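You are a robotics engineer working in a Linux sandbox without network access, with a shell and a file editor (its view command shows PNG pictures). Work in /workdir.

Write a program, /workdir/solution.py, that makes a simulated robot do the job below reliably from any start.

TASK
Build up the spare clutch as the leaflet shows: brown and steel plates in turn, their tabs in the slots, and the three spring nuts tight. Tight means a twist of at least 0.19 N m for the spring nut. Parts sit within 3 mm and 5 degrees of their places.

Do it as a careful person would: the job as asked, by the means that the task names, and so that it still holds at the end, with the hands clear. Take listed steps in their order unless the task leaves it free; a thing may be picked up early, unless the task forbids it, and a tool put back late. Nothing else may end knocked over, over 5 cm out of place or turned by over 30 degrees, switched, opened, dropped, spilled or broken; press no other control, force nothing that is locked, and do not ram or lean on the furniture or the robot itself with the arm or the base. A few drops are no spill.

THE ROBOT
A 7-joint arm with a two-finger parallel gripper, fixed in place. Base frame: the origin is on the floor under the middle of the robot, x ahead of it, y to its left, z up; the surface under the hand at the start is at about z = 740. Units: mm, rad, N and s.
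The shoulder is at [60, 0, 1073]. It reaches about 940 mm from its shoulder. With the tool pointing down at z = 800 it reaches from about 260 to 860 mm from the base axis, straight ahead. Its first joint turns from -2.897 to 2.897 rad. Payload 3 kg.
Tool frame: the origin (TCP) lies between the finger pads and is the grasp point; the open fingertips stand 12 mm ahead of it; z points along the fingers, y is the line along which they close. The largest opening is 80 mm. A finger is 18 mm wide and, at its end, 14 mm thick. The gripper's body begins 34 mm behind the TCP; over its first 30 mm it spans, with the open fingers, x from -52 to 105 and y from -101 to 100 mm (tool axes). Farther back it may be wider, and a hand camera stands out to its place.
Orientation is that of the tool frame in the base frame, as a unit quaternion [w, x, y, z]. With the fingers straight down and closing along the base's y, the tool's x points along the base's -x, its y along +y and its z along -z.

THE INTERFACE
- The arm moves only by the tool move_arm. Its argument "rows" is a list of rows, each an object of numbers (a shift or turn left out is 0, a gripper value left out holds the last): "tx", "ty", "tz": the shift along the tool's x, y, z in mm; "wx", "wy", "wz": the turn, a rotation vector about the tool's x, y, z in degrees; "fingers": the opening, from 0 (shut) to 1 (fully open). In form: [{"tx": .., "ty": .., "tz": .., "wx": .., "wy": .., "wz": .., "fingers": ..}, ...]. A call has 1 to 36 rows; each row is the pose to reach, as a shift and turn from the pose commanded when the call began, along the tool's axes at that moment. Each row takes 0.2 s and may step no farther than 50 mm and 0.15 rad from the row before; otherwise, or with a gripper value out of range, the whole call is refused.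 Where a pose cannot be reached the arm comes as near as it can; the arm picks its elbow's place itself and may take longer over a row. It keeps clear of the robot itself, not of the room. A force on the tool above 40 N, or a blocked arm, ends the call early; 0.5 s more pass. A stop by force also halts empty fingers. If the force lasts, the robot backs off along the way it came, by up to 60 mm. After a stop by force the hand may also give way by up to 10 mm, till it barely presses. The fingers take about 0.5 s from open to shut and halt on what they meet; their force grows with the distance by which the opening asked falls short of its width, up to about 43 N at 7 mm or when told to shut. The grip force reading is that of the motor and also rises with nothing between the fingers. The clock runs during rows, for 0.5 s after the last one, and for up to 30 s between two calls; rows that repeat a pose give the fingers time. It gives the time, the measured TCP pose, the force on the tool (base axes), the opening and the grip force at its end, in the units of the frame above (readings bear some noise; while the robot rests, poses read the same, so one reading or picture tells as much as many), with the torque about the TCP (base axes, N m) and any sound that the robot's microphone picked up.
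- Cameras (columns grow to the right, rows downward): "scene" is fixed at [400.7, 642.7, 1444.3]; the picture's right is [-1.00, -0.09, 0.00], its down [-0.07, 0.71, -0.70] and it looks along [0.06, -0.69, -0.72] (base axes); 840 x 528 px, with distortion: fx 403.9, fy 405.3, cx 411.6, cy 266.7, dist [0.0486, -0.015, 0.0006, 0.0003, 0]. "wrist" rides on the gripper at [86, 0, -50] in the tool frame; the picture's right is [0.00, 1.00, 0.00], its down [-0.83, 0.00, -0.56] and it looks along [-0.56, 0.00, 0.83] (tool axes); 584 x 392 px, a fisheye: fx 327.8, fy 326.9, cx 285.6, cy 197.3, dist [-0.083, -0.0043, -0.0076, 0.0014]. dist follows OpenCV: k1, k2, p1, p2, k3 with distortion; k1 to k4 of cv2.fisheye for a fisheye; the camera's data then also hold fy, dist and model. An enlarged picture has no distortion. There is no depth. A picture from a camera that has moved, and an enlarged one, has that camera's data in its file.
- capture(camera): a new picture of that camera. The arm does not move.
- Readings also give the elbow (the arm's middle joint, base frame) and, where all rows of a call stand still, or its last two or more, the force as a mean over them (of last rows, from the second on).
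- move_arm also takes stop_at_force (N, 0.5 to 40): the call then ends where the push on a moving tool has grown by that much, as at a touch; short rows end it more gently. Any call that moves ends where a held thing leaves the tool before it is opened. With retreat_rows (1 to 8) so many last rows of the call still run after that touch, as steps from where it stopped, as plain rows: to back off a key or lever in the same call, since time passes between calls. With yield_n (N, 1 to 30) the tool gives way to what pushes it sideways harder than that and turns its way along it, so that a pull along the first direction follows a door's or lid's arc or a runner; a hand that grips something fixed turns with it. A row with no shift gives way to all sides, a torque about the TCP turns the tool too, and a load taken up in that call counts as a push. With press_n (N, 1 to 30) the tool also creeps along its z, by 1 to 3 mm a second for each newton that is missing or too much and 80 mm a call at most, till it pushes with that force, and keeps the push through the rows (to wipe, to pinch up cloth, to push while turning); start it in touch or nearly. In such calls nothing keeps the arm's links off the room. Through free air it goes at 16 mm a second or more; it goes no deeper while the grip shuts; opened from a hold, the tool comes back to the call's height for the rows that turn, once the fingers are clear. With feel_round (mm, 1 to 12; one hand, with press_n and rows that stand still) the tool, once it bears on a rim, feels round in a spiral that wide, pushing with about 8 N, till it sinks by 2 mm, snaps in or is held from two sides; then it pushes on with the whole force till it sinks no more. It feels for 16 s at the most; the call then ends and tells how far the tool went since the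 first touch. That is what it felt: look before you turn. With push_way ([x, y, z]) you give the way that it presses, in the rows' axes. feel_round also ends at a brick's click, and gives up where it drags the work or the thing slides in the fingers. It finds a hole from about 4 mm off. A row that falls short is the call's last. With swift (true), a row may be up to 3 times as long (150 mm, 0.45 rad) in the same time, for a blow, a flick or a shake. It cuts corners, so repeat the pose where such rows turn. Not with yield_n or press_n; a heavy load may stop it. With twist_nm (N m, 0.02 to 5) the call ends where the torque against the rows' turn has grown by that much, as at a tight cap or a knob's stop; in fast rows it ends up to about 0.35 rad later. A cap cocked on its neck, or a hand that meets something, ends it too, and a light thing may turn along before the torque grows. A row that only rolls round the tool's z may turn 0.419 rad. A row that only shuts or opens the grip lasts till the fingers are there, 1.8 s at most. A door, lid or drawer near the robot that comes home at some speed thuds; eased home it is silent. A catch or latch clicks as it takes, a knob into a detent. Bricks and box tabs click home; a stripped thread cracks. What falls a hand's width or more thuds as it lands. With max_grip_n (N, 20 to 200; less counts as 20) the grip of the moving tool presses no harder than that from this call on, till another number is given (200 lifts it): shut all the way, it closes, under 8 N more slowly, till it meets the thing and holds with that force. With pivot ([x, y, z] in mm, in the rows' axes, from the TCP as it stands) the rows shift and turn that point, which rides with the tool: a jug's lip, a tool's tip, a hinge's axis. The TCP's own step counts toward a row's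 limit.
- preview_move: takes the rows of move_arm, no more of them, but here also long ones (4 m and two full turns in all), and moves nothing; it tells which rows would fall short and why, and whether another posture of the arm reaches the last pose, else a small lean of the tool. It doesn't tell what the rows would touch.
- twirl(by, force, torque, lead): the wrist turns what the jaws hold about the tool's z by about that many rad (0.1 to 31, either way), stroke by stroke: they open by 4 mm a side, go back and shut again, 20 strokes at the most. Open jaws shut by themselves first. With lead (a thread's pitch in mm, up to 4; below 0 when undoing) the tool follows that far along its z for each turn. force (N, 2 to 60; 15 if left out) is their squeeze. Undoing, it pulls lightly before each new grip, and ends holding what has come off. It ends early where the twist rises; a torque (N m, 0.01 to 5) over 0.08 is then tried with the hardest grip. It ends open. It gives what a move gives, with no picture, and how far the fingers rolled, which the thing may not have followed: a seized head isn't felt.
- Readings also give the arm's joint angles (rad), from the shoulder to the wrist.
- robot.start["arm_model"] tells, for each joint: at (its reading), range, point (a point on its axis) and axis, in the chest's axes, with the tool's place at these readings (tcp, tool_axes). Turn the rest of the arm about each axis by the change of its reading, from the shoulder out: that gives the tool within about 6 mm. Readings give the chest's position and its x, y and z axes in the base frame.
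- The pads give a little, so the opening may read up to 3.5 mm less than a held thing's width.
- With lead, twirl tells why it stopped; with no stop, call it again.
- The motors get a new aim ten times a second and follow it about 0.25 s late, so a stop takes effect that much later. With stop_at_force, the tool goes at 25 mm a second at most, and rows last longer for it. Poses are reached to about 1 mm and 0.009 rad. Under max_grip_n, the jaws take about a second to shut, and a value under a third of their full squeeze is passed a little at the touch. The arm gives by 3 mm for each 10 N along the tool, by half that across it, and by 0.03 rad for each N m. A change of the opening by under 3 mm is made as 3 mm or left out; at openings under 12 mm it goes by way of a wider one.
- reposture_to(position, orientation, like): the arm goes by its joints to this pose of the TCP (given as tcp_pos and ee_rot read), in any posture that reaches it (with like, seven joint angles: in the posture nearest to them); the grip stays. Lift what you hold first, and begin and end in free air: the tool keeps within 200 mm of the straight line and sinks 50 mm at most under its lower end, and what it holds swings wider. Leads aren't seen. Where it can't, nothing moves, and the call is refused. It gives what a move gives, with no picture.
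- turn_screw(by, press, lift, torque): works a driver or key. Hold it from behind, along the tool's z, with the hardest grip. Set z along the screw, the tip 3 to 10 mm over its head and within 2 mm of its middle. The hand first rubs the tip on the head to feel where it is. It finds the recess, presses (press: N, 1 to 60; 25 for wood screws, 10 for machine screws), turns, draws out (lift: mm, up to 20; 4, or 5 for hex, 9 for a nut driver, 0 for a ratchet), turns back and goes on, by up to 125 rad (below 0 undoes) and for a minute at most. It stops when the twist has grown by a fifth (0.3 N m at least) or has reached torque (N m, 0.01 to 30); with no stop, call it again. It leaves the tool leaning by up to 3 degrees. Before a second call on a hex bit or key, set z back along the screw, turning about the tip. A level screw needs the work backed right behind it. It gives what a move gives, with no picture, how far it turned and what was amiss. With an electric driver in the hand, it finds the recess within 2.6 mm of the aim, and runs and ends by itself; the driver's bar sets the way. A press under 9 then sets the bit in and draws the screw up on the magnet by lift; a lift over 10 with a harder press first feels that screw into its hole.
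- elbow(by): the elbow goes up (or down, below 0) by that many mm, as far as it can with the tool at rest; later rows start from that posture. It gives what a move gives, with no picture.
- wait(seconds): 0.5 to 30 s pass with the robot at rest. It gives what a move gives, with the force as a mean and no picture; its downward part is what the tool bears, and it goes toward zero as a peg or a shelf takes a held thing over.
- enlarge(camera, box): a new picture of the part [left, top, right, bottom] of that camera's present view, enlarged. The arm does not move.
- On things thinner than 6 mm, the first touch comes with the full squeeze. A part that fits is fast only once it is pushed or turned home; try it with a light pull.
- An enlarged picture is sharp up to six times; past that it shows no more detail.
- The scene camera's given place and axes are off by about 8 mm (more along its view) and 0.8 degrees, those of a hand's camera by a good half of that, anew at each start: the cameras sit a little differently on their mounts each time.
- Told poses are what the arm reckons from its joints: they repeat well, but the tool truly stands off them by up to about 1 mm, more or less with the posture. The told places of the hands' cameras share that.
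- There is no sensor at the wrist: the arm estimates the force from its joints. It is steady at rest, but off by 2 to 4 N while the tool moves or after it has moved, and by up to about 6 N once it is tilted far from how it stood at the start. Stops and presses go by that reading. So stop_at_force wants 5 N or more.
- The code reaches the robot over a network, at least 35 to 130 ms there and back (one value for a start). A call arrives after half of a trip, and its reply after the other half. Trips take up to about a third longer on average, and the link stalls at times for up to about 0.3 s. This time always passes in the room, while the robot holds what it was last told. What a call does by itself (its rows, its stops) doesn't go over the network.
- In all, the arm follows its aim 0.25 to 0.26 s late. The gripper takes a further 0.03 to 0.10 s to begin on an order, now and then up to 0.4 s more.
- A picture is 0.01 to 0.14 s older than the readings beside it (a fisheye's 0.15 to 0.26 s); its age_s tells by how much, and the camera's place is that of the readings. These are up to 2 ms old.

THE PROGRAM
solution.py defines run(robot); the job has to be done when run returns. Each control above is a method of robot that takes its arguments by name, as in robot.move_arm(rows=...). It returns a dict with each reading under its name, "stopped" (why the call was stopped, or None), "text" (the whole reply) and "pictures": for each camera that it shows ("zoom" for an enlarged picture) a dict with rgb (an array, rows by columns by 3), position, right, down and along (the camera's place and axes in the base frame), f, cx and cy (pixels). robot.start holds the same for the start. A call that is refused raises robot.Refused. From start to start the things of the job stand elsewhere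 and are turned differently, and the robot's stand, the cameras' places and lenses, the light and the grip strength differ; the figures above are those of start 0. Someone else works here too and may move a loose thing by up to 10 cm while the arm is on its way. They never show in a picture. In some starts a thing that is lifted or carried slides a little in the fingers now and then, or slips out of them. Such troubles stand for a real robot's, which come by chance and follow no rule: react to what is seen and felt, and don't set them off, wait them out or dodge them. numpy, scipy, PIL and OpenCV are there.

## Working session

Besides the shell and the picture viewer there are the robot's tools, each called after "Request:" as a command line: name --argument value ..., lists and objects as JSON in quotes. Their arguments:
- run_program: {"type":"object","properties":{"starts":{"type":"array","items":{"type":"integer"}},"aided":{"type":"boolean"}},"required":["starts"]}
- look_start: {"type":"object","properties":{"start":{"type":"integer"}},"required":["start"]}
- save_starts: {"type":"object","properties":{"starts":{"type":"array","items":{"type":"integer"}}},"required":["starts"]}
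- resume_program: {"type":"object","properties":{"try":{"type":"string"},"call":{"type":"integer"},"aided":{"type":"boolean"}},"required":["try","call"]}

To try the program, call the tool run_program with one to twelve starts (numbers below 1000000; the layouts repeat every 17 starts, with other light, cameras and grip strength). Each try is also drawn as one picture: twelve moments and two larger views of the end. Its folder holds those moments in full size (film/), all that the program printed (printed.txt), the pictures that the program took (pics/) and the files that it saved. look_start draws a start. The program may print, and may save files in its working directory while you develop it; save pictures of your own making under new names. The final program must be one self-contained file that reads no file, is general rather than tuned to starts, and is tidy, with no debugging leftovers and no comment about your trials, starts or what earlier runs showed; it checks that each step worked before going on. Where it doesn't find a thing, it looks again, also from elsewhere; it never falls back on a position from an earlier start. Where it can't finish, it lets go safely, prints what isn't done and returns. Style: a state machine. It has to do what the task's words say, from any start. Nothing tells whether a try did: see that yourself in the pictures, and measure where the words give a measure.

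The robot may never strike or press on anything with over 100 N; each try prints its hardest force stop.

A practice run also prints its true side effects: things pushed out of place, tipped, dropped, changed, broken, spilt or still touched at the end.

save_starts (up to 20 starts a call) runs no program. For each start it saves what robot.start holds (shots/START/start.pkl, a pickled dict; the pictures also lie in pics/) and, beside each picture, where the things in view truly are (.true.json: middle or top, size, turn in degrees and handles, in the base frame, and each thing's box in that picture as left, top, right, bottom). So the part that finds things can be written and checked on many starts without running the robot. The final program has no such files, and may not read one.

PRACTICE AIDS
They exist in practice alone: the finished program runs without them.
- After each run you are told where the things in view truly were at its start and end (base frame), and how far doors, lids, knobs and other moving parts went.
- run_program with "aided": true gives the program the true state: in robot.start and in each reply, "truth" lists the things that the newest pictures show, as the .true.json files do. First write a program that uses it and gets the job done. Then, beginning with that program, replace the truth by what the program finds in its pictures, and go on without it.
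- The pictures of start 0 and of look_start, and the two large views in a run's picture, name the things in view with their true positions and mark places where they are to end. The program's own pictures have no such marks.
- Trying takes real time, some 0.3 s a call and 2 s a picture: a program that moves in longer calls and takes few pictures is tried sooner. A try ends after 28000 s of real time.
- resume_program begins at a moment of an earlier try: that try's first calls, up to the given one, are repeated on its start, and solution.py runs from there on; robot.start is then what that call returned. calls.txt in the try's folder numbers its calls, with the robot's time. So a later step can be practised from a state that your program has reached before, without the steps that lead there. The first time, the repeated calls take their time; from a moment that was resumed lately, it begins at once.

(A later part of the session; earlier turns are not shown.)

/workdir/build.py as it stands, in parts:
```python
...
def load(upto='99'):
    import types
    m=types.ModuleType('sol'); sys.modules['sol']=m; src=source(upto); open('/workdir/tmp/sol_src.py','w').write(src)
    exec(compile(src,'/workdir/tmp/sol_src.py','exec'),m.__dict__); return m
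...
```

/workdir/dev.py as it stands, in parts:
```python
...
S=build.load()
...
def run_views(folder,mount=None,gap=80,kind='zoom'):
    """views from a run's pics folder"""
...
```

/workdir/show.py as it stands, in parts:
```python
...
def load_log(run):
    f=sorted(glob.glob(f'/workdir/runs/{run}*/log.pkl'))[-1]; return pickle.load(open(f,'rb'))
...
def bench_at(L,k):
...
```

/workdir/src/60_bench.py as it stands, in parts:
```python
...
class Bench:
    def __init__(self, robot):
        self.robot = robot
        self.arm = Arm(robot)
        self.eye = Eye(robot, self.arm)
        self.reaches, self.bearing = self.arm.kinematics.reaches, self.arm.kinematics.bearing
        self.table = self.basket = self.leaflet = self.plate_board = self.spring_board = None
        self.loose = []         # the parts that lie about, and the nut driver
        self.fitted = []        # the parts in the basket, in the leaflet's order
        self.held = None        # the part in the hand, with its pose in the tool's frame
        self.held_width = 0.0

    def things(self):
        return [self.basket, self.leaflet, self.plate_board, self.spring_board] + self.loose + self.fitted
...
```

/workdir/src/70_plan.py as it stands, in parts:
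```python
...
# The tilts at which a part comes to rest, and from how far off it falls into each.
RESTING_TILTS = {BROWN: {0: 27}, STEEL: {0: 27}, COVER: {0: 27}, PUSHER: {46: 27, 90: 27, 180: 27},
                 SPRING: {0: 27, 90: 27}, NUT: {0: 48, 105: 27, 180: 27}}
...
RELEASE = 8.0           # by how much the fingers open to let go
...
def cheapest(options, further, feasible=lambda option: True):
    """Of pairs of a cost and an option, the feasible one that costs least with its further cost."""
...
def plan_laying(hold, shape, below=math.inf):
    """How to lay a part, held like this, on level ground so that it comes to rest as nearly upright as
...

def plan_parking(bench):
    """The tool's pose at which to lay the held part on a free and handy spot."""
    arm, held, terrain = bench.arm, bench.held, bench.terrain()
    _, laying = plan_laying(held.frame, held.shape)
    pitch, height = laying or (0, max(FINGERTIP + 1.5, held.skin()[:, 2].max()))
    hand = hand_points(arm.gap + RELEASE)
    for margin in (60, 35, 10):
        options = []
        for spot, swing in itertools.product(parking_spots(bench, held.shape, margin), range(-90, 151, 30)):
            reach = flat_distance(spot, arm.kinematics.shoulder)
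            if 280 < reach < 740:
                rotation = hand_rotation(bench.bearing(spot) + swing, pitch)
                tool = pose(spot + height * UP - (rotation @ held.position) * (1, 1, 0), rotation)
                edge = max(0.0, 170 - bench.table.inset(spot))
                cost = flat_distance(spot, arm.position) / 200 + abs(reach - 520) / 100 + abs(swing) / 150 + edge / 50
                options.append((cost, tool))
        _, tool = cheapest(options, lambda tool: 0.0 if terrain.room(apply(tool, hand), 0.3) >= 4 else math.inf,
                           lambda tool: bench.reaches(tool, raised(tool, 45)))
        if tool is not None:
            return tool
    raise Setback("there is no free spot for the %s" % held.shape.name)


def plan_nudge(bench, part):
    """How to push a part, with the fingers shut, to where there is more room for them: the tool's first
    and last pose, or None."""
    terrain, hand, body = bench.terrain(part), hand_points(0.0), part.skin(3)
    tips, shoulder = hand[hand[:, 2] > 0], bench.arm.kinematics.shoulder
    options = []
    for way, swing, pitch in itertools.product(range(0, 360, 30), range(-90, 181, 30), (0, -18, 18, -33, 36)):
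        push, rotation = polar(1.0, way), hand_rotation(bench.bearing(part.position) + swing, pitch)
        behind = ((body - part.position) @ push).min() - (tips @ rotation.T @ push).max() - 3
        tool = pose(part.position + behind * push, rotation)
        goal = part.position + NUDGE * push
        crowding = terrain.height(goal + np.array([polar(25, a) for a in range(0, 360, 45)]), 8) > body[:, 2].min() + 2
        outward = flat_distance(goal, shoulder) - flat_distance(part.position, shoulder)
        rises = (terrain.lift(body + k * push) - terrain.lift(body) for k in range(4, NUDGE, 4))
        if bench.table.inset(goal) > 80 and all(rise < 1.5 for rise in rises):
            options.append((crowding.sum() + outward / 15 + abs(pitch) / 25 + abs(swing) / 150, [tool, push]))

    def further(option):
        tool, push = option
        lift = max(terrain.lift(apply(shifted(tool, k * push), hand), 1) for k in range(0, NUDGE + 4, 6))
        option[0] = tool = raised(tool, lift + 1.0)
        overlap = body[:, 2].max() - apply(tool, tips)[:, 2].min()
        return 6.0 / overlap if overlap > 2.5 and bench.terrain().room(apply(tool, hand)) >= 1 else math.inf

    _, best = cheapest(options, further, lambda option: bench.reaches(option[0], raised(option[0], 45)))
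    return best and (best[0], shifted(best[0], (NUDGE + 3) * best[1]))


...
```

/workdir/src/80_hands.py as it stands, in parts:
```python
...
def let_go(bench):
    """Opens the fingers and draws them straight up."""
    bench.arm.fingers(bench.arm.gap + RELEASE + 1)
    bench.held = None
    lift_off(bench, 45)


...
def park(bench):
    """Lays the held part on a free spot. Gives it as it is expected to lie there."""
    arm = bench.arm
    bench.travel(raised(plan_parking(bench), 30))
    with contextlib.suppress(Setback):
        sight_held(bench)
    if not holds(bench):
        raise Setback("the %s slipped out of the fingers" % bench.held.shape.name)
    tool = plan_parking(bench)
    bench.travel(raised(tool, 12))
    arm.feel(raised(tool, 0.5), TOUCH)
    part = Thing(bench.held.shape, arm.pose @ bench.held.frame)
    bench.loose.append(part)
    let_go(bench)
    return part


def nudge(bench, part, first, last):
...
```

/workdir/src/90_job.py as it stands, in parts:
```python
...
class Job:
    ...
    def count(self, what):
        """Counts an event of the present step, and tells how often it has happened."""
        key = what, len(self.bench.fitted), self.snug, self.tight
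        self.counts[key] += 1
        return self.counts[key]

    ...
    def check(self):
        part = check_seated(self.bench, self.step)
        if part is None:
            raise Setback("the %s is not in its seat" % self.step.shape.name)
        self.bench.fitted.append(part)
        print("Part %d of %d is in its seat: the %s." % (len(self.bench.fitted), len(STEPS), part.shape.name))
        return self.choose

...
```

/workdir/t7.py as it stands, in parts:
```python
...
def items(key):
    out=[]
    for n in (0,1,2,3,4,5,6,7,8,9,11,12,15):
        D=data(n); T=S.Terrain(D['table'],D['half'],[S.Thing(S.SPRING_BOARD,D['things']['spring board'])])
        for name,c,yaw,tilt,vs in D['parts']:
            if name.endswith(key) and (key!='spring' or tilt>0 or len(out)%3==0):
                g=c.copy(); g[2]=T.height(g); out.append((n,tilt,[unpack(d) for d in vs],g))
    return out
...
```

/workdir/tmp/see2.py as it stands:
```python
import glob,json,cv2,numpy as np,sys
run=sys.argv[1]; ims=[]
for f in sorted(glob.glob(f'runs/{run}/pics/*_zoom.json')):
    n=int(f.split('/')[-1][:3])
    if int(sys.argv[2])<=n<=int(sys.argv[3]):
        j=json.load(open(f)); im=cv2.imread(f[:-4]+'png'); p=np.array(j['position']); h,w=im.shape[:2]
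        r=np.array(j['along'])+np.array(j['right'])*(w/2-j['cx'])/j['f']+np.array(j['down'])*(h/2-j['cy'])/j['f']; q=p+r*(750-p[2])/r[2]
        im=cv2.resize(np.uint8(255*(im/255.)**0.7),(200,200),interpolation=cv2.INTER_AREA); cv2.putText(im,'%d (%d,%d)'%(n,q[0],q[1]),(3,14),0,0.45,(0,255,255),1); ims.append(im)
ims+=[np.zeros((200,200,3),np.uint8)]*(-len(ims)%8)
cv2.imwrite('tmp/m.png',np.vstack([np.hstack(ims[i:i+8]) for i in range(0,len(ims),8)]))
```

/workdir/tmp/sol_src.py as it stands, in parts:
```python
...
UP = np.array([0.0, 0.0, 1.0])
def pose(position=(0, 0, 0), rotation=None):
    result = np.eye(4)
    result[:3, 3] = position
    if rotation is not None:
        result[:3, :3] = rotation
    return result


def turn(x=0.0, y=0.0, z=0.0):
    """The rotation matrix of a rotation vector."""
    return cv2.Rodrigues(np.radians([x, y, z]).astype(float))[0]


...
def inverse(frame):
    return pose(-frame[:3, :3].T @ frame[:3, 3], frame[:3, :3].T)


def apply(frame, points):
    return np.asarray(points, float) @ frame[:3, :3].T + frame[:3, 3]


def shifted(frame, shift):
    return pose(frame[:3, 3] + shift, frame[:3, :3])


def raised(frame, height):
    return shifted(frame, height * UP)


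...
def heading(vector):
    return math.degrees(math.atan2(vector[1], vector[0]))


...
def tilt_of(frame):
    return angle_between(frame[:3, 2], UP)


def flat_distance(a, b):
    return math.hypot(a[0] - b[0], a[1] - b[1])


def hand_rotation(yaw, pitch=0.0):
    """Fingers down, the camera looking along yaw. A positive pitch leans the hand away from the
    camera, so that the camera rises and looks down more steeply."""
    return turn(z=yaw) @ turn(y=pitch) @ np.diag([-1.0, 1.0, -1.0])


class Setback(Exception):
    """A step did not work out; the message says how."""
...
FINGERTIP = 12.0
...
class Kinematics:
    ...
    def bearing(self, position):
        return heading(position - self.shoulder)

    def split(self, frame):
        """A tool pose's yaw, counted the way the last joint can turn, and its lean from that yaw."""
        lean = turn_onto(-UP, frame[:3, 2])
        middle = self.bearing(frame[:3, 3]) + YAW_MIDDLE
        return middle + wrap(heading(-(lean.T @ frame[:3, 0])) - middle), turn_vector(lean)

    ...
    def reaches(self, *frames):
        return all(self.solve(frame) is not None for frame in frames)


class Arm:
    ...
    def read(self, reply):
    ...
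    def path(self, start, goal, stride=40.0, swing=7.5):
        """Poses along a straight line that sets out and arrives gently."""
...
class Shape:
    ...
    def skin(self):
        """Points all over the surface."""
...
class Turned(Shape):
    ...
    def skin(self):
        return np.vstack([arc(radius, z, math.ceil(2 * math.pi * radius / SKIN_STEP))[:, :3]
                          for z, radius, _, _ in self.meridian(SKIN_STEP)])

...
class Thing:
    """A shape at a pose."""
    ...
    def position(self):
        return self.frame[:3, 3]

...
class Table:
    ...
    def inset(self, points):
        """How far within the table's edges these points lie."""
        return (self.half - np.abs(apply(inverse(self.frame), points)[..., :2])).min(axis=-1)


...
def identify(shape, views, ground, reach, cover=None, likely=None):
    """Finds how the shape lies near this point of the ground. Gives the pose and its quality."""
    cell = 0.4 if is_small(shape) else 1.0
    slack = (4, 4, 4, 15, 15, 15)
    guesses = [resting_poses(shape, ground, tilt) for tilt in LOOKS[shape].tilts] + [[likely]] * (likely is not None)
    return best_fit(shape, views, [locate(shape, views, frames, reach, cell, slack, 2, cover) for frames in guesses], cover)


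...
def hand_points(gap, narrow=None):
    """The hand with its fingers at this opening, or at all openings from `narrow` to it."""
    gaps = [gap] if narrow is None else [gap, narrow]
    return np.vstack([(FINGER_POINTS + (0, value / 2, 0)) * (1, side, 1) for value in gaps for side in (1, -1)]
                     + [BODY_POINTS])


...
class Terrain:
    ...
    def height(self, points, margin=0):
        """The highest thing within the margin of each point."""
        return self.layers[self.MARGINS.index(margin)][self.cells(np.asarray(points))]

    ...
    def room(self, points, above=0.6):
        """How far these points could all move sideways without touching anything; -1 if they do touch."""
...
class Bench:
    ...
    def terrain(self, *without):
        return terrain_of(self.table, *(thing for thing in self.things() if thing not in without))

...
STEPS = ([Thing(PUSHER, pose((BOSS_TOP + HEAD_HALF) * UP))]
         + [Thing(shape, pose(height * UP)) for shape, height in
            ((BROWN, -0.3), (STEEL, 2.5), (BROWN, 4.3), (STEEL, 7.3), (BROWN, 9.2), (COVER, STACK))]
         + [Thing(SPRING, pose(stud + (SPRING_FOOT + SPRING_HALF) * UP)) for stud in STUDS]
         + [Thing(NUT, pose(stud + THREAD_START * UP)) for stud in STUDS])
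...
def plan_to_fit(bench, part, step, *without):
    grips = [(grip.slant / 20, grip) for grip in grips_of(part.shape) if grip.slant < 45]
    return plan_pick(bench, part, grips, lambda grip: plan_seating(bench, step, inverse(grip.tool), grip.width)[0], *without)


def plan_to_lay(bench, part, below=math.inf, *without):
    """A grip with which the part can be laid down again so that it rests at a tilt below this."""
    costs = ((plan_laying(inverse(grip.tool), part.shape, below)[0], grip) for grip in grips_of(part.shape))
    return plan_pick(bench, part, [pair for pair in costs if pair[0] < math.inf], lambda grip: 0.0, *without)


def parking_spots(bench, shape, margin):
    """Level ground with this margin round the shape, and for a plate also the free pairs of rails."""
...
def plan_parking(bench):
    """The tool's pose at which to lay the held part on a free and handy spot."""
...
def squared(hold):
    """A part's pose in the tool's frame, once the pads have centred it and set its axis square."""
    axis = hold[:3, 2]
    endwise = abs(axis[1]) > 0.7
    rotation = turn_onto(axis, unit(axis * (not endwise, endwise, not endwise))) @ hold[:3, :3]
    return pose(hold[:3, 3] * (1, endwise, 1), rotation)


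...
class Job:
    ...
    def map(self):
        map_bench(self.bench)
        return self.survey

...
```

```bash
cd /workdir && sed -n 40,75p dev.py; sed -n 268,282p src/30_shapes.py; sed -n 1,110p src/52_parts.py
```

```text
        V[int(os.path.basename(f)[:3])]=S.View(p,T@(nominal if mount is None else mount),T,gap)
    return V,nominal
def unpack(d): return S.View(d['pic'],d['camera'],d['tool'],d['gap'],d['cast'])
def data(n):
    f=sorted(glob.glob(f'/workdir/runs/*_start{n}/data.pkl'))[-1]
    return pickle.load(open(f,'rb'))
    hexagon = r * np.cos(np.radians(30 - angle)) < HEX_FLATS / 2 - 0.1
    flange = (r < FLANGE_RADIUS - 0.1) & (z < FLANGE_TOP - 0.1)
    return (z > 0.1) & (z < NUT_TOP - 0.1) & (r > NUT_BORE + 0.1) & (hexagon | flange)


PUSHER = Shape(
    "pusher",
    [arc(radius, z, 28) for radius, z in ((HEAD_RADIUS - 1, HEAD_HALF), (HEAD_RADIUS, HEAD_HALF - 1),
                                          (HEAD_RADIUS, 0.5 - HEAD_HALF), (HEAD_RADIUS - 0.5, -HEAD_HALF))]
    + [arc(STEM_RADIUS, -HEAD_HALF, 14), arc(STEM_RADIUS, STEM_END + 1, 14), arc(STEM_RADIUS - 1, STEM_END, 14)],
    inside_pusher, [(0, 0, HEAD_RADIUS, -3.5, 3), (0, 0, STEM_RADIUS, STEM_END + 1, -HEAD_HALF)], depth=20.0)

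SPRING = Coil(
    "spring", [arc(SPRING_RADIUS - WIRE_RADIUS, side * (SPRING_HALF - WIRE_RADIUS), 48) for side in (-1, 1)],
    inside_spring, [(0, 0, SPRING_RADIUS - 0.3, WIRE_RADIUS - SPRING_HALF, SPRING_HALF - WIRE_RADIUS)])
# ----------------------------------------------------------------------------------------------
# Finding the loose things
# ----------------------------------------------------------------------------------------------

class Looks:
    """How a kind of thing shows from above: its colour and the spread of that, the radii between
    which it has that colour, the tilts at which it may lie, and the turns about its axis that differ."""

    def __init__(self, colour, spread, radii, tilts, spins):
        self.colour, self.spread, self.radii, self.tilts, self.spins = colour, spread, radii, tilts, spins


LEAST_QUALITY = 0.42
METAL = (0.0, -0.02), (0.11, 0.14)
LOOKS = {
    DRIVER: Looks((0.2, -0.95), (0.14, 0.3), (0, 12), (87.6, 72, 100, 112), (0,)),
    COVER: Looks(*METAL, (0, 50), (0, 15), range(0, 120, 5)),
    BROWN: Looks((0.45, -0.47), (0.07, 0.12), (39, 50), (0, 15), range(0, 60, 3)),
    STEEL: Looks(*METAL, (39, 50), (0,), range(0, 60, 3)),
    PUSHER: Looks((0.23, -0.9), (0.13, 0.25), (0, 7), (0, 46, 90, 135, 180), (0,)),
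    SPRING: Looks((1.15, -0.1), (0.4, 0.22), (0, 7), (0, 30, 60, 90), (0,)),
    NUT: Looks(*METAL, (0, 7), (0, 35, 70, 105, 140, 180), range(0, 60, 12))}


def is_small(shape):
    return shape.radius < 20


def resting_poses(shape, ground, tilt, step=None, spins=None):
    """The poses in which the shape may lie at this tilt on this point of the ground."""
    lean = turn(y=tilt)
    height = -(shape.edges[:, :3] @ lean[2]).min()
    yaws = (0,) if tilt % 180 == 0 else range(0, 360, step or (3 if shape is DRIVER else 20 if is_small(shape) else 60))
    return [pose(ground + height * UP, turn(z=yaw) @ lean @ turn(z=spin - yaw))
            for yaw in yaws for spin in spins or LOOKS[shape].spins]


def flipped(frame):
    return frame @ pose(rotation=turn(x=180))


def right_colour(shape, frame, views, cover=None):
    """Tells whether a pusher is of brass, and as the plates' rims are much alike, whether a plate is brown
    if, and only if, it should be."""
    if shape is PUSHER:
        looks, middle = LOOKS[PUSHER], frame[:3, 3]
        brass = [likeness(view.colours_at(0.25 * middle + 0.75 * points), looks.colour, 1.5 * np.array(looks.spread))
                 for view in views for points in visible_edges(shape, frame, view, cover)[:1] if len(points)]
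        return bool(brass) and np.concatenate(brass).mean() > 0.35
    if shape not in (BROWN, STEEL, COVER):
        return True
    face = Shape("face", [arc(radius, 3.5, 60) for radius in (41, 45, 49)])
    brown = [likeness(view.colours_at(points), LOOKS[BROWN].colour, (0.12, 0.2)) > 0.3
             for view in views for points in visible_edges(face, frame, view, cover)[:1] if len(points)]
    if VERBOSE and brown: print('      brown', shape.name, np.concatenate(brown).mean().round(2))  # DEV
    return bool(brown) and (np.concatenate(brown).mean() > 0.4) == (shape is BROWN)


def best_fit(shape, views, fits, cover=None):
    """Of these pairs of a pose and its quality, the one that accounts for most edges."""
    def merit(fit):
        return (fit[1] - 0.4) * sum(len(visible_edges(shape, fit[0], view, cover)[0]) for view in views)

    fits = [(frame, quality * right_colour(shape, frame, views, cover)) for frame, quality in fits]
    frame, quality = max(fits, key=merit)
    if shape is PUSHER:
        frame, quality = max((frame, quality), refine(shape, views, flipped(frame), (1, 1, 1, 3, 3, 3), cover=cover), key=merit)
    return flipped(frame) if shape is SPRING and tilt_of(frame) > 90 else frame, quality


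def identify(shape, views, ground, reach, cover=None, likely=None):
    """Finds how the shape lies near this point of the ground. Gives the pose and its quality."""
    cell = 0.4 if is_small(shape) else 1.0
    slack = (4, 4, 4, 15, 15, 15)
    guesses = [resting_poses(shape, ground, tilt) for tilt in LOOKS[shape].tilts] + [[likely]] * (likely is not None)
    return best_fit(shape, views, [locate(shape, views, frames, reach, cell, slack, 2, cover) for frames in guesses], cover)


def colour_spots(shape, view, grid, free):
    """Where the free cells of the grid have the shape's colour: pairs of a score (0 to 1) and a point."""
    looks = LOOKS[shape]
    colours, shown = view.colours(grid)
    match = likeness(colours, looks.colour, looks.spread) * shown * free
    inner, outer = np.array(looks.radii) / grid.cell
    scores = ring_mean(match, inner, outer) - ring_mean(match, 1.2 * outer + 4, 1.2 * outer + 8)
    if inner > 0:
        scores -= 0.7 * ring_mean(match, 0, 0.8 * inner)
    rows, columns = np.nonzero((scores > 0.15) & (scores == ndimage.maximum_filter(scores, int(2 * outer))))
    return list(zip(scores[rows, columns], grid.point(columns, rows)))


def find_loose(views, table, fixed, wanted, masked):
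    """Looks for as many things of each shape as are wanted, the large ones first. `fixed` are the
    things known to stand on the table; in front of the `masked` ones it does not look."""
    grids = [Grid(view.middle(table.height + 17), 200, 1.5) for view in views]
    free, found = [table.inset(grid.points()) > 8 for grid in grids], []

    def mask(things):
        for thing in things:
            points = thing.skin()
            for view, grid, cells in zip(views, grids, free):
                cells &= ~view.covered(grid, points, 3.0)

    mask(masked)
    for shape in (shape for shape in LOOKS if wanted[shape] > 0):
        terrain = terrain_of(table, *fixed, *found)
        spots = [(score, point, index) for index, view in enumerate(views)
                 for score, point in colour_spots(shape, view, grids[index], free[index])
                 if terrain.height(point, 4) < table.height + 60]
        fits, tried = [], []
```

```bash
cd /workdir && cat > tmp/r2.py <<'EOF'
from show import *
import math,time
L=load_log('048_start147'); mount=L['states'][5]['mount']
V,_=run_views('runs/047_start147',mount)
for n,v in V.items():
    if n>=84:
        T=v.tool; pitch=math.degrees(math.atan2(T[2,0],-T[2,2])); roll=math.degrees(math.asin(T[2,1]))
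        print(n,T[:3,3].round(1),'pitch %.0f roll %.0f yaw %.0f'%(pitch,roll,S.heading(-T[:3,0])))
for a,b_,g in ((102,105,(421,-64)),(122,125,(440,456)),(142,144,(444,-541)),(160,162,(444,-541)),(178,180,(444,-541)),(195,197,(444,-541)),(212,214,(444,-541)),(229,232,(444,-541))):
    f,q=S.identify(S.PUSHER,[V[a],V[b_]],np.r_[g,740.2],14)
    print(a,f[:3,3].round(1),'tilt %.0f axis heading %.0f q %.2f'%(S.tilt_of(f),S.heading(f[:3,2]),q))
EOF
python3 -c "exec(open('tmp/r2.py').read())"; python3 tmp/see2.py 047_start147 195 320
```

```text
84 [594.7 -51.9 864.8] pitch 0 roll -0 yaw -6
86 [571.8 -70.6 865.2] pitch 0 roll 0 yaw -95
89 [577.5 -45.7 842.4] pitch 3 roll 1 yaw 45
96 [431.8 -68.2 787.8] pitch 10 roll 0 yaw -10
102 [446.4 -69.9 818.3] pitch -0 roll 0 yaw -10
105 [422.9 -86.2 817. ] pitch -0 roll 0 yaw -100
107 [425.3 -67.8 790.9] pitch -20 roll 0 yaw 48
114 [449.4 452.  785.9] pitch 47 roll -0 yaw -40
122 [429.7 445.7 801.6] pitch -12 roll 0 yaw 50
125 [445.8 443.6 800.9] pitch -12 roll 0 yaw 110
127 [443.8 451.2 794.4] pitch 30 roll 10 yaw -33
135 [ 443.1 -542.5  787.8] pitch 30 roll -0 yaw 65
142 [ 433.3 -532.2  800.8] pitch -12 roll -0 yaw -55
144 [ 449.7 -531.   800.7] pitch -12 roll -0 yaw -115
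147 [ 441.  -545.3  794.7] pitch 30 roll -10 yaw 30
153 [ 447.1 -543.5  788.7] pitch 47 roll -0 yaw 35
160 [ 433.1 -533.   801.3] pitch -12 roll 0 yaw -55
162 [ 448.8 -531.   799.6] pitch -12 roll -0 yaw -115
165 [ 444.7 -546.5  795.1] pitch 30 roll -10 yaw 30
171 [ 444.9 -542.6  789.7] pitch 30 roll -0 yaw 64
178 [ 431.8 -533.4  799.2] pitch -12 roll -0 yaw -55
180 [ 449.  -531.4  799.8] pitch -12 roll -0 yaw -115
182 [ 441.6 -547.4  791.8] pitch -10 roll -0 yaw -115
189 [ 440.2 -544.6  786.4] pitch -31 roll 0 yaw -56
195 [ 432.8 -533.1  800.8] pitch -12 roll 0 yaw -55
197 [ 449.5 -531.1  800.5] pitch -12 roll 0 yaw -115
199 [ 443.3 -550.5  791.6] pitch -10 roll -0 yaw -56
206 [ 440.4 -544.8  787.9] pitch -31 roll -0 yaw -55
212 [ 433.2 -533.4  800.8] pitch -12 roll -0 yaw -55
214 [ 449.8 -531.2  800.9] pitch -12 roll -0 yaw -115
217 [ 448.5 -546.5  792. ] pitch -10 roll -0 yaw -56
223 [ 440.  -544.2  787.6] pitch -31 roll 0 yaw -55
229 [ 433.  -533.2  800.7] pitch -12 roll -0 yaw -55
232 [ 449.1 -531.   800.4] pitch -12 roll 0 yaw -115
234 [ 441.1 -550.3  791.3] pitch -10 roll -0 yaw -58
240 [ 440.1 -543.5  786.7] pitch -31 roll 0 yaw -55
247 [ 433.3 -534.   800.3] pitch -12 roll 0 yaw -55
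249 [ 449.4 -531.9  799.5] pitch -12 roll -0 yaw -115
251 [ 442.2 -551.1  791.9] pitch -10 roll -4 yaw -57
257 [ 440.3 -544.   787.6] pitch -31 roll 0 yaw -55
264 [ 432.9 -533.3  801. ] pitch -12 roll 0 yaw -55
266 [ 448.8 -531.6  801.7] pitch -12 roll -0 yaw -115
268 [ 442.2 -551.   791.2] pitch -10 roll -0 yaw -58
274 [ 440.1 -544.7  787.7] pitch -31 roll -0 yaw -55
281 [ 433.1 -533.7  800.5] pitch -12 roll 0 yaw -55
283 [ 449.2 -531.3  800.3] pitch -12 roll -0 yaw -115
285 [ 441.  -550.7  792.5] pitch -10 roll -5 yaw -55
291 [ 439.7 -543.3  788.7] pitch -31 roll 0 yaw -55
298 [ 432.8 -533.6  800.1] pitch -12 roll 0 yaw -55
300 [ 449.5 -532.4  800.2] pitch -12 roll -0 yaw -115
302 [ 445.5 -549.   791.4] pitch -10 roll -0 yaw -57
308 [ 440.3 -543.9  787.4] pitch -31 roll -0 yaw -55
102 [425.9 -66.1 747.3] tilt 179 axis heading 28 q 0.52
122 [442.8 456.1 749.7] tilt 91 axis heading 141 q 0.61
142 [ 440.1 -547.8  749.5] tilt 90 axis heading -145 q 0.66
160 [ 441.5 -550.2  749.5] tilt 89 axis heading -144 q 0.61
178 [ 442.1 -547.2  749.9] tilt 90 axis heading -115 q 0.59
195 [ 443.2 -549.4  749.6] tilt 90 axis heading -56 q 0.68
212 [ 448.  -546.5  749.5] tilt 90 axis heading -55 q 0.65
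229 [ 441.2 -550.5  749.5] tilt 90 axis heading -57 q 0.66
```

View /workdir/tmp/m.png

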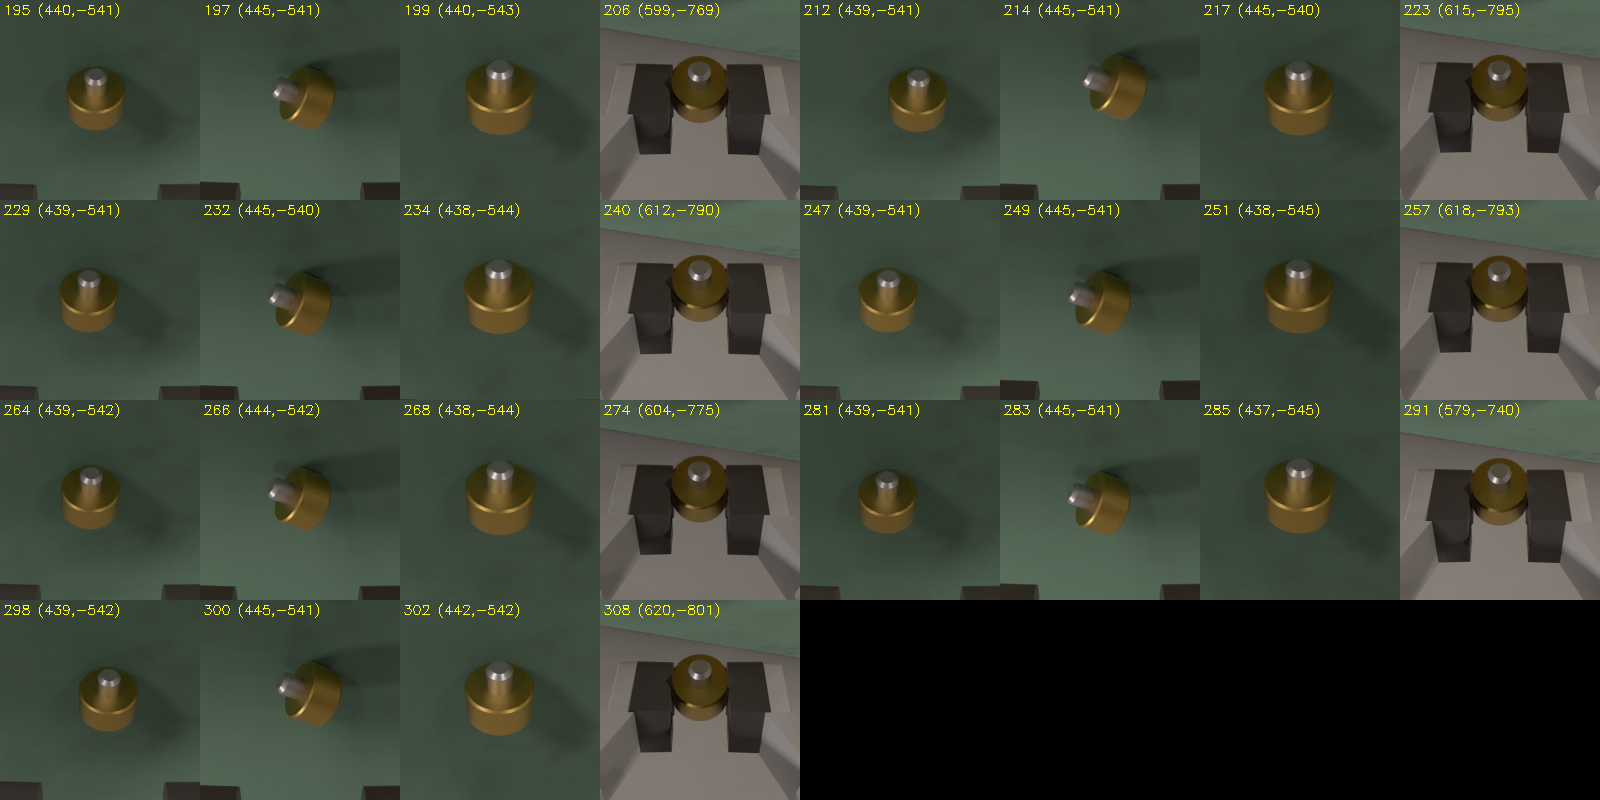

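```bash
cd /workdir && cat > tmp/sim.py <<'EOF'
# offline simulation of the righting chain: python3 -c "exec(open('tmp/sim.py').read())" SHAPE PART/NPARTS
from show import *
import math,time,sys,collections
RUNS={0:'036_start34',1:'036_start35',2:'044_start104',3:'044_start105',4:'044_start106',5:'044_start107',6:'044_start108',7:'044_start109',8:'036_start42',9:'036_start43',10:'044_start112',11:'048_start147',12:'044_start114',13:'036_start47',14:'044_start116',15:'036_start49',16:'036_start50'}
def cached(k):
    f=f'tmp/st{k}.pkl'
    if not os.path.exists(f):
        L=load_log(RUNS[k]); pickle.dump(dict(start=L['start'],states=L['states']),open(f,'wb'))
    return pickle.load(open(f,'rb'))
def rest(shape,frame,ground,rng):
    t=S.tilt_of(frame); az=S.heading(frame[:3,2])
    if shape is S.PUSHER: r=46 if t<66 else 90 if t<128 else 180
    elif shape is S.SPRING: t=min(t,180-t); r=0 if t<30 else 90
    else: r=0 if t<52 else 105 if t<140 else 180
    if rng.random()<0.25 and r not in(0,180): az+=rng.normal()*50
    return lie(shape,np.r_[frame[:2,3],ground],r,az,rng)
def lie(shape,ground,tilt,az,rng):
    lean=S.turn(y=tilt); h=-(shape.edges[:,:3]@lean[2]).min()
    spin=0 if shape is not S.NUT or tilt%180==0 else 0
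    return S.pose(ground+h*S.UP,S.turn(z=az)@lean@S.turn(z=spin))
def chain(b,shape,frame,rng):
    step=S.STEPS[len(b.fitted)]; part=S.Thing(shape,frame); b.loose.append(part); log=[]; shift=0; b.parked=[]
    for n in range(9):
        log.append('%.0f@(%.0f,%.0f)'%(S.tilt_of(part.frame),*part.position[:2]))
        if S.plan_to_fit(b,part,step): return n,log
        plan=S.plan_to_lay(b,part,S.tilt_of(part.frame)-25)
        if not plan:
            shift+=1; log.append('x')
            ways=[S.plan_to_lay,S.plan_nudge][::-1 if shift%3==0 else 1]
            for w in ways:
                plan=w(b,part)
                if plan: break
            if not plan: return 99,log
            if w is S.plan_nudge:
                b.loose.remove(part); part=S.Thing(shape,S.shifted(part.frame,(plan[1]-plan[0])[:3,3]*(1,1,0))); b.loose.append(part); log.append('nudge'); continue
        grip,tool=plan; b.loose.remove(part); b.arm.pose=S.raised(tool,30); b.arm.position=b.arm.pose[:3,3]; b.arm.gap=grip.width-1.3
        b.held=S.Thing(shape,S.squared(S.inverse(tool)@part.frame)); b.held_width=grip.width
        try:
            t=S.plan_parking(b); b.arm.pose=S.raised(t,30); b.arm.position=b.arm.pose[:3,3]; t=S.plan_parking(b)
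        except S.Setback: log.append('nospot'); return 98,log
        f=t@b.held.frame; b.held=None; b.parked.append(f[:3,3])
        part=S.Thing(shape,rest(shape,f,float(b.terrain().height(f[:3,3])),rng)); b.loose.append(part)
    return 97,log
shape={'p':S.PUSHER,'s':S.SPRING,'n':S.NUT}[sys.argv[1]]; me,of=map(int,sys.argv[2].split('/')); reps=int(sys.argv[3])
index={S.PUSHER:0,S.SPRING:7,S.NUT:10}[shape]; tally=collections.Counter()
for k in list(RUNS)[me::of]:
    L=cached(k)
    ks=[i for i,s in enumerate(L['states']) if s['state']=='inspect' and len(s['fitted'])==index]
    if not ks: continue
    for rep in range(reps):
        rng=np.random.default_rng(100*k+rep); b,part=bench_at(L,ks[0]); b.loose.remove(part)
        spots=np.array(S.parking_spots(b,shape,22)); r=np.linalg.norm(spots[:,:2]-(60,0),axis=1); spots=spots[r<760]
        tilt={S.PUSHER:180,S.SPRING:90,S.NUT:180}[shape]
        t0=time.time(); n,log=chain(b,shape,lie(shape,spots[rng.integers(len(spots))],tilt,rng.uniform(0,360),rng),rng); tally[n]+=1
        print(k,n,' '.join(log),'%.0fs'%(time.time()-t0),flush=True)
print(sorted(tally.items()))
EOF
export OMP_NUM_THREADS=1 OPENBLAS_NUM_THREADS=1
(timeout 560 python3 -c "exec(open('tmp/sim.py').read())" p 0/2 2 > tmp/o0.txt 2>&1 & sleep 3; timeout 560 python3 -c "exec(open('tmp/sim.py').read())" p 1/2 2 > tmp/o1.txt 2>&1; wait); cat tmp/o0.txt tmp/o1.txt
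```

```text
0 2 180@(684,381) 90@(699,336) 46@(684,381) 10s
0 2 180@(429,501) 90@(699,336) 46@(699,336) 10s
2 2 180@(490,182) 90@(510,267) 46@(510,288) 12s
2 2 180@(128,562) 90@(117,573) 46@(117,573) 8s
4 2 180@(452,375) 90@(410,375) 46@(410,375) 10s
4 2 180@(6,756) 90@(367,417) 46@(367,417) 10s
6 2 180@(632,-64) 90@(316,299) 46@(316,299) 9s
6 2 180@(632,-64) 90@(316,299) 46@(316,299) 10s
8 2 180@(343,330) 90@(375,405) 46@(364,415) 11s
8 2 180@(311,426) 90@(364,415) 46@(364,415) 9s
10 2 180@(335,217) 90@(367,249) 46@(367,249) 11s
10 2 180@(440,621) 90@(367,249) 46@(367,249) 10s
12 4 180@(538,-471) 90@(358,-502) 90@(373,-502) x 90@(401,-22) 46@(401,-22) 26s
12 97 180@(733,-351) 90@(358,-502) 90@(373,-502) 90@(388,-502) 90@(388,-502) 90@(388,-502) 90@(388,-502) 90@(388,-502) 90@(388,-502) x 49s
14 3 180@(340,-561) 90@(340,-591) 46@(340,-591) x 46@(416,-126) 16s
14 2 180@(717,218) 90@(732,203) 46@(732,203) 8s
16 6 180@(86,629) 90@(86,607) x 90@(97,618) x 90@(118,639) x nudge 90@(118,604) 46@(86,607) x 46@(458,300) 45s
16 6 180@(97,597) 90@(86,607) x 90@(97,618) x 90@(118,639) x nudge 90@(118,604) 46@(86,607) x 46@(458,300) 45s
[(2, 13), (3, 1), (4, 1), (6, 2), (97, 1)]
1 2 180@(20,727) 90@(340,410) 46@(340,410) 11s
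1 2 180@(287,357) 90@(340,410) 46@(340,410) 11s
3 2 180@(396,272) 90@(396,357) 46@(396,357) 9s
3 2 180@(321,368) 90@(364,389) 46@(364,389) 11s
5 3 180@(719,33) 90@(645,2) 46@(645,2) x 46@(295,352) 15s
5 3 180@(783,118) 90@(645,2) 46@(645,2) x 46@(295,352) 15s
7 2 180@(490,-105) 90@(535,-75) 46@(535,-75) 9s
7 2 180@(475,-75) 90@(535,-75) 46@(535,-75) 9s
9 4 180@(733,-29) 90@(712,-71) 90@(712,-71) 46@(712,-71) x 46@(690,-71) 17s
9 2 180@(352,354) 90@(342,344) 46@(342,344) 10s
11 97 180@(485,454) 90@(425,454) 90@(425,454) 90@(443,-551) 90@(443,-551) 90@(443,-551) 90@(443,-551) 90@(443,-551) 90@(443,-551) 26s
11 97 180@(442,-521) 90@(443,-551) 90@(443,-551) 90@(443,-551) 90@(443,-551) 90@(443,-551) 90@(443,-551) 90@(443,-551) 90@(443,-551) 37s
13 2 180@(343,414) 90@(343,435) 46@(375,446) 10s
13 2 180@(333,339) 90@(396,403) 46@(407,414) 10s
15 2 180@(379,293) 90@(379,399) 46@(379,399) 11s
15 2 180@(92,749) 90@(379,399) 46@(379,399) 12s
[(2, 11), (3, 2), (4, 1), (97, 2)]
```

```bash
cd /workdir && cp -r src tmp/src_a && cat ed.py && cat > tmp/e1.py <<'EOF'
from ed import *
import re
def rep(f,a,b):
    s=open(f).read(); assert s.count(a)==1,(f,a,s.count(a)); open(f,'w').write(s.replace(a,b))
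rep('src/70_plan.py','PUSHER: {46: 27, 90: 27, 180: 27}','PUSHER: {46: 18, 90: 27, 180: 27}')
s=open('src/70_plan.py').read()
i=s.index('def plan_parking(bench):'); j=s.index('def plan_nudge(')
new='''def plan_parking(bench):
    """The tool's pose at which to lay the held part on a free and handy spot. Where it has been laid
    twice and still is not fitted, it is rather not laid again."""
    arm, held, terrain = bench.arm, bench.held, bench.terrain()
    _, laying = plan_laying(held.frame, held.shape)
    pitch, height = laying or (0, max(FINGERTIP + 1.5, held.skin()[:, 2].max()))
    hand, options = hand_points(arm.gap + RELEASE), []
    for margin, crowding in ((60, 0.0), (35, 1.5), (10, 6.0)):
        for spot in parking_spots(bench, held.shape, margin):
            reach = flat_distance(spot, arm.kinematics.shoulder)
            uses = sum(flat_distance(spot, other) < 70 for other in bench.parked)
            cost = (crowding + flat_distance(spot, arm.position) / 200 + abs(reach - 520) / 100 + max(0.0, reach - 600) / 40
                    + max(0.0, 170 - bench.table.inset(spot)) / 50 + 4 * max(0, uses - 1))
            for swing in range(-90, 151, 30) if 280 < reach < 740 else ():
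                rotation = hand_rotation(bench.bearing(spot) + swing, pitch)
                options.append((cost + abs(swing) / 150, pose(spot + height * UP - (rotation @ held.position) * (1, 1, 0), rotation)))
    _, tool = cheapest(options, lambda tool: 0.0 if terrain.room(apply(tool, hand), 0.3) >= 4 else math.inf,
                       lambda tool: bench.reaches(tool, raised(tool, 45)))
    if tool is None:
        raise Setback("there is no free spot for the %s" % held.shape.name)
    return tool


'''
open('src/70_plan.py','w').write(s[:i]+new+s[j:])
rep('src/60_bench.py',"        self.held_width = 0.0\n","        self.held_width = 0.0\n        self.parked = []        # where parts have been laid down since the last one was fitted\n")
rep('src/80_hands.py',"    bench.loose.append(part)\n    let_go(bench)\n    return part\n","    bench.loose.append(part)\n    bench.parked.append(part.position)\n    let_go(bench)\n    return part\n")
rep('src/90_job.py',"        self.bench.fitted.append(part)\n","        self.bench.fitted.append(part)\n        self.bench.parked.clear()\n")
EOF
python3 -c "exec(open('tmp/e1.py').read())"
export OMP_NUM_THREADS=1 OPENBLAS_NUM_THREADS=1
(timeout 560 python3 -c "exec(open('tmp/sim.py').read())" p 0/2 2 > tmp/o0.txt 2>&1 & sleep 3; timeout 560 python3 -c "exec(open('tmp/sim.py').read())" p 1/2 2 > tmp/o1.txt 2>&1; wait); cat tmp/o0.txt tmp/o1.txt
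```

```text
def sub(f,a,b,n=1):
    p='/workdir/src/'+f.split('/')[-1]; s=open(p).read(); assert s.count(a)>=1,(f,a); assert n!=1 or s.count(a)==1,(f,a,s.count(a)); open(p,'w').write(s.replace(a,b))
def swap(f,start,end,new):
    p='/workdir/src/'+f.split('/')[-1]; s=open(p).read(); a=s.index(start); b=s.index(end,a+1) if end else len(s); open(p,'w').write(s[:a]+new+s[b:])
0 2 180@(684,381) 90@(399,36) 46@(399,36) 15s
0 2 180@(429,501) 90@(399,36) 46@(399,36) 12s
2 2 180@(490,182) 90@(510,267) 46@(510,288) 13s
2 2 180@(128,562) 90@(117,573) 46@(117,573) 8s
4 2 180@(452,375) 90@(410,375) 46@(410,375) 11s
4 2 180@(6,756) 90@(367,417) 46@(367,417) 12s
6 3 180@(632,-64) 90@(611,-85) 46@(654,-85) x 46@(327,288) 18s
6 3 180@(632,-64) 90@(611,-85) 46@(654,-85) x 46@(327,288) 17s
8 2 180@(343,330) 90@(375,405) 46@(375,405) 10s
8 2 180@(311,426) 90@(364,415) 46@(364,415) 10s
10 2 180@(335,217) 90@(367,249) 46@(367,249) 13s
10 2 180@(440,621) 90@(367,249) 46@(367,249) 12s
12 3 180@(538,-471) 90@(358,-502) x 90@(328,-472) 46@(403,-487) 18s
12 5 180@(733,-351) 90@(358,-502) x 90@(328,-472) 46@(403,-502) x 46@(433,-502) x nudge 46@(416,-472) 27s
14 2 180@(340,-561) 90@(416,-111) 46@(431,-66) 10s
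14 2 180@(717,218) 90@(431,-66) 46@(431,-66) 10s
16 4 180@(86,629) 90@(86,607) x 90@(97,618) x 90@(458,300) 46@(458,300) 33s
16 3 180@(97,597) 90@(76,597) x 90@(458,300) 46@(458,300) 23s
[(2, 12), (3, 4), (4, 1), (5, 1)]
1 2 180@(20,727) 90@(340,410) 46@(340,410) 13s
1 2 180@(287,357) 90@(340,410) 46@(340,410) 12s
3 2 180@(396,272) 90@(396,357) 46@(396,357) 10s
3 2 180@(321,368) 90@(364,389) 46@(364,389) 12s
5 3 180@(719,33) 90@(645,2) 46@(645,2) x 46@(295,352) 17s
5 3 180@(783,118) 90@(645,2) 46@(645,2) x 46@(295,352) 18s
7 2 180@(490,-105) 90@(535,-75) 46@(535,-75) 10s
7 2 180@(475,-75) 90@(535,-75) 46@(535,-75) 10s
9 2 180@(733,-29) 90@(384,301) 46@(384,301) 11s
9 2 180@(352,354) 90@(342,344) 46@(342,344) 12s
11 6 180@(485,454) 90@(425,454) x 90@(426,4) 46@(425,454) x 46@(425,454) x nudge 46@(455,437) x 46@(426,4) 35s
11 3 180@(442,-521) 90@(443,-551) x 90@(426,-71) 46@(426,-71) 23s
13 2 180@(343,414) 90@(343,435) 46@(375,446) 11s
13 2 180@(333,339) 90@(396,403) 46@(407,414) 11s
15 2 180@(379,293) 90@(379,399) 46@(379,399) 12s
15 2 180@(92,749) 90@(379,399) 46@(379,399) 12s
[(2, 12), (3, 3), (6, 1)]
```

```bash
cd /workdir && export OMP_NUM_THREADS=1 OPENBLAS_NUM_THREADS=1
(timeout 570 python3 -c "exec(open('tmp/sim.py').read())" s 0/1 2 > tmp/o0.txt 2>&1 & timeout 570 python3 -c "exec(open('tmp/sim.py').read())" n 0/1 1 > tmp/o1.txt 2>&1; wait); cat tmp/o0.txt tmp/o1.txt
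```

```text
0 1 90@(684,411) 0@(399,36) 4s
0 2 90@(429,516) x 90@(399,36) 0@(399,36) 12s
1 2 90@(20,727) x 90@(340,410) 0@(340,410) 12s
1 1 90@(287,357) 0@(340,410) 4s
2 1 90@(490,182) 0@(510,267) 4s
2 1 90@(128,562) 0@(117,573) 4s
3 1 90@(396,272) 0@(396,357) 4s
3 1 90@(321,368) 0@(364,389) 4s
4 1 90@(452,375) 0@(410,375) 4s
4 1 90@(6,756) 0@(367,417) 3s
5 1 90@(719,33) 0@(645,2) 4s
5 2 90@(783,118) x 90@(645,44) 0@(645,44) 12s
6 1 90@(632,-64) 0@(622,-95) 4s
6 1 90@(632,-64) 0@(622,-95) 4s
7 1 90@(490,-105) 0@(535,-75) 4s
7 1 90@(475,-75) 0@(535,-75) 4s
8 1 90@(343,330) 0@(375,405) 4s
8 1 90@(5,735) 0@(364,415) 4s
9 1 90@(733,-29) 0@(384,301) 4s
9 1 90@(352,354) 0@(331,355) 4s
10 1 90@(335,217) 0@(388,228) 4s
10 1 90@(440,621) 0@(367,249) 4s
11 1 90@(485,454) 0@(425,454) 4s
11 1 90@(442,-521) 0@(443,-551) 5s
12 1 90@(538,-471) 0@(403,-472) 4s
12 1 90@(733,-351) 0@(373,-502) 4s
13 1 90@(343,414) 0@(365,435) 4s
13 1 90@(333,339) 0@(396,403) 4s
15 1 90@(379,293) 0@(443,336) 4s
15 1 90@(92,749) 0@(379,399) 4s
16 99 90@(86,629) x 11s
16 2 90@(97,597) x 90@(458,300) 0@(458,300) 13s
[(1, 27), (2, 4), (99, 1)]
0 2 180@(684,411) 105@(399,36) 0@(399,36) 10s
1 2 180@(10,738) 105@(340,410) 0@(340,410) 9s
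2 2 180@(479,192) 105@(510,267) 0@(500,277) 9s
3 2 180@(396,272) 105@(396,357) 0@(396,357) 9s
4 2 180@(452,375) 105@(410,375) 0@(410,375) 9s
5 6 180@(687,65) 105@(645,2) x 105@(655,12) x 105@(698,55) x nudge 105@(663,55) x 105@(305,341) 0@(305,341) 37s
6 2 180@(348,224) 105@(285,331) 0@(285,331) 9s
7 2 180@(490,-105) 105@(535,-75) 0@(535,-75) 10s
8 2 180@(343,330) 105@(396,383) 0@(385,394) 9s
9 2 180@(426,280) 105@(395,291) 0@(395,291) 9s
10 2 180@(325,228) 105@(367,249) 0@(367,249) 9s
11 6 180@(485,454) 105@(425,454) x 105@(425,454) x 105@(425,454) x nudge 105@(455,437) x 105@(426,4) 0@(426,4) 39s
12 6 180@(538,-486) 105@(403,-502) x 105@(358,-502) x 105@(328,-487) x nudge 105@(359,-470) x 105@(401,-22) 0@(401,-22) 35s
13 2 180@(343,414) 105@(354,424) 0@(396,403) 8s
15 2 180@(379,293) 105@(379,399) 0@(379,399) 8s
16 2 180@(808,-71) 105@(500,258) 0@(500,258) 8s
[(2, 13), (6, 3)]
```

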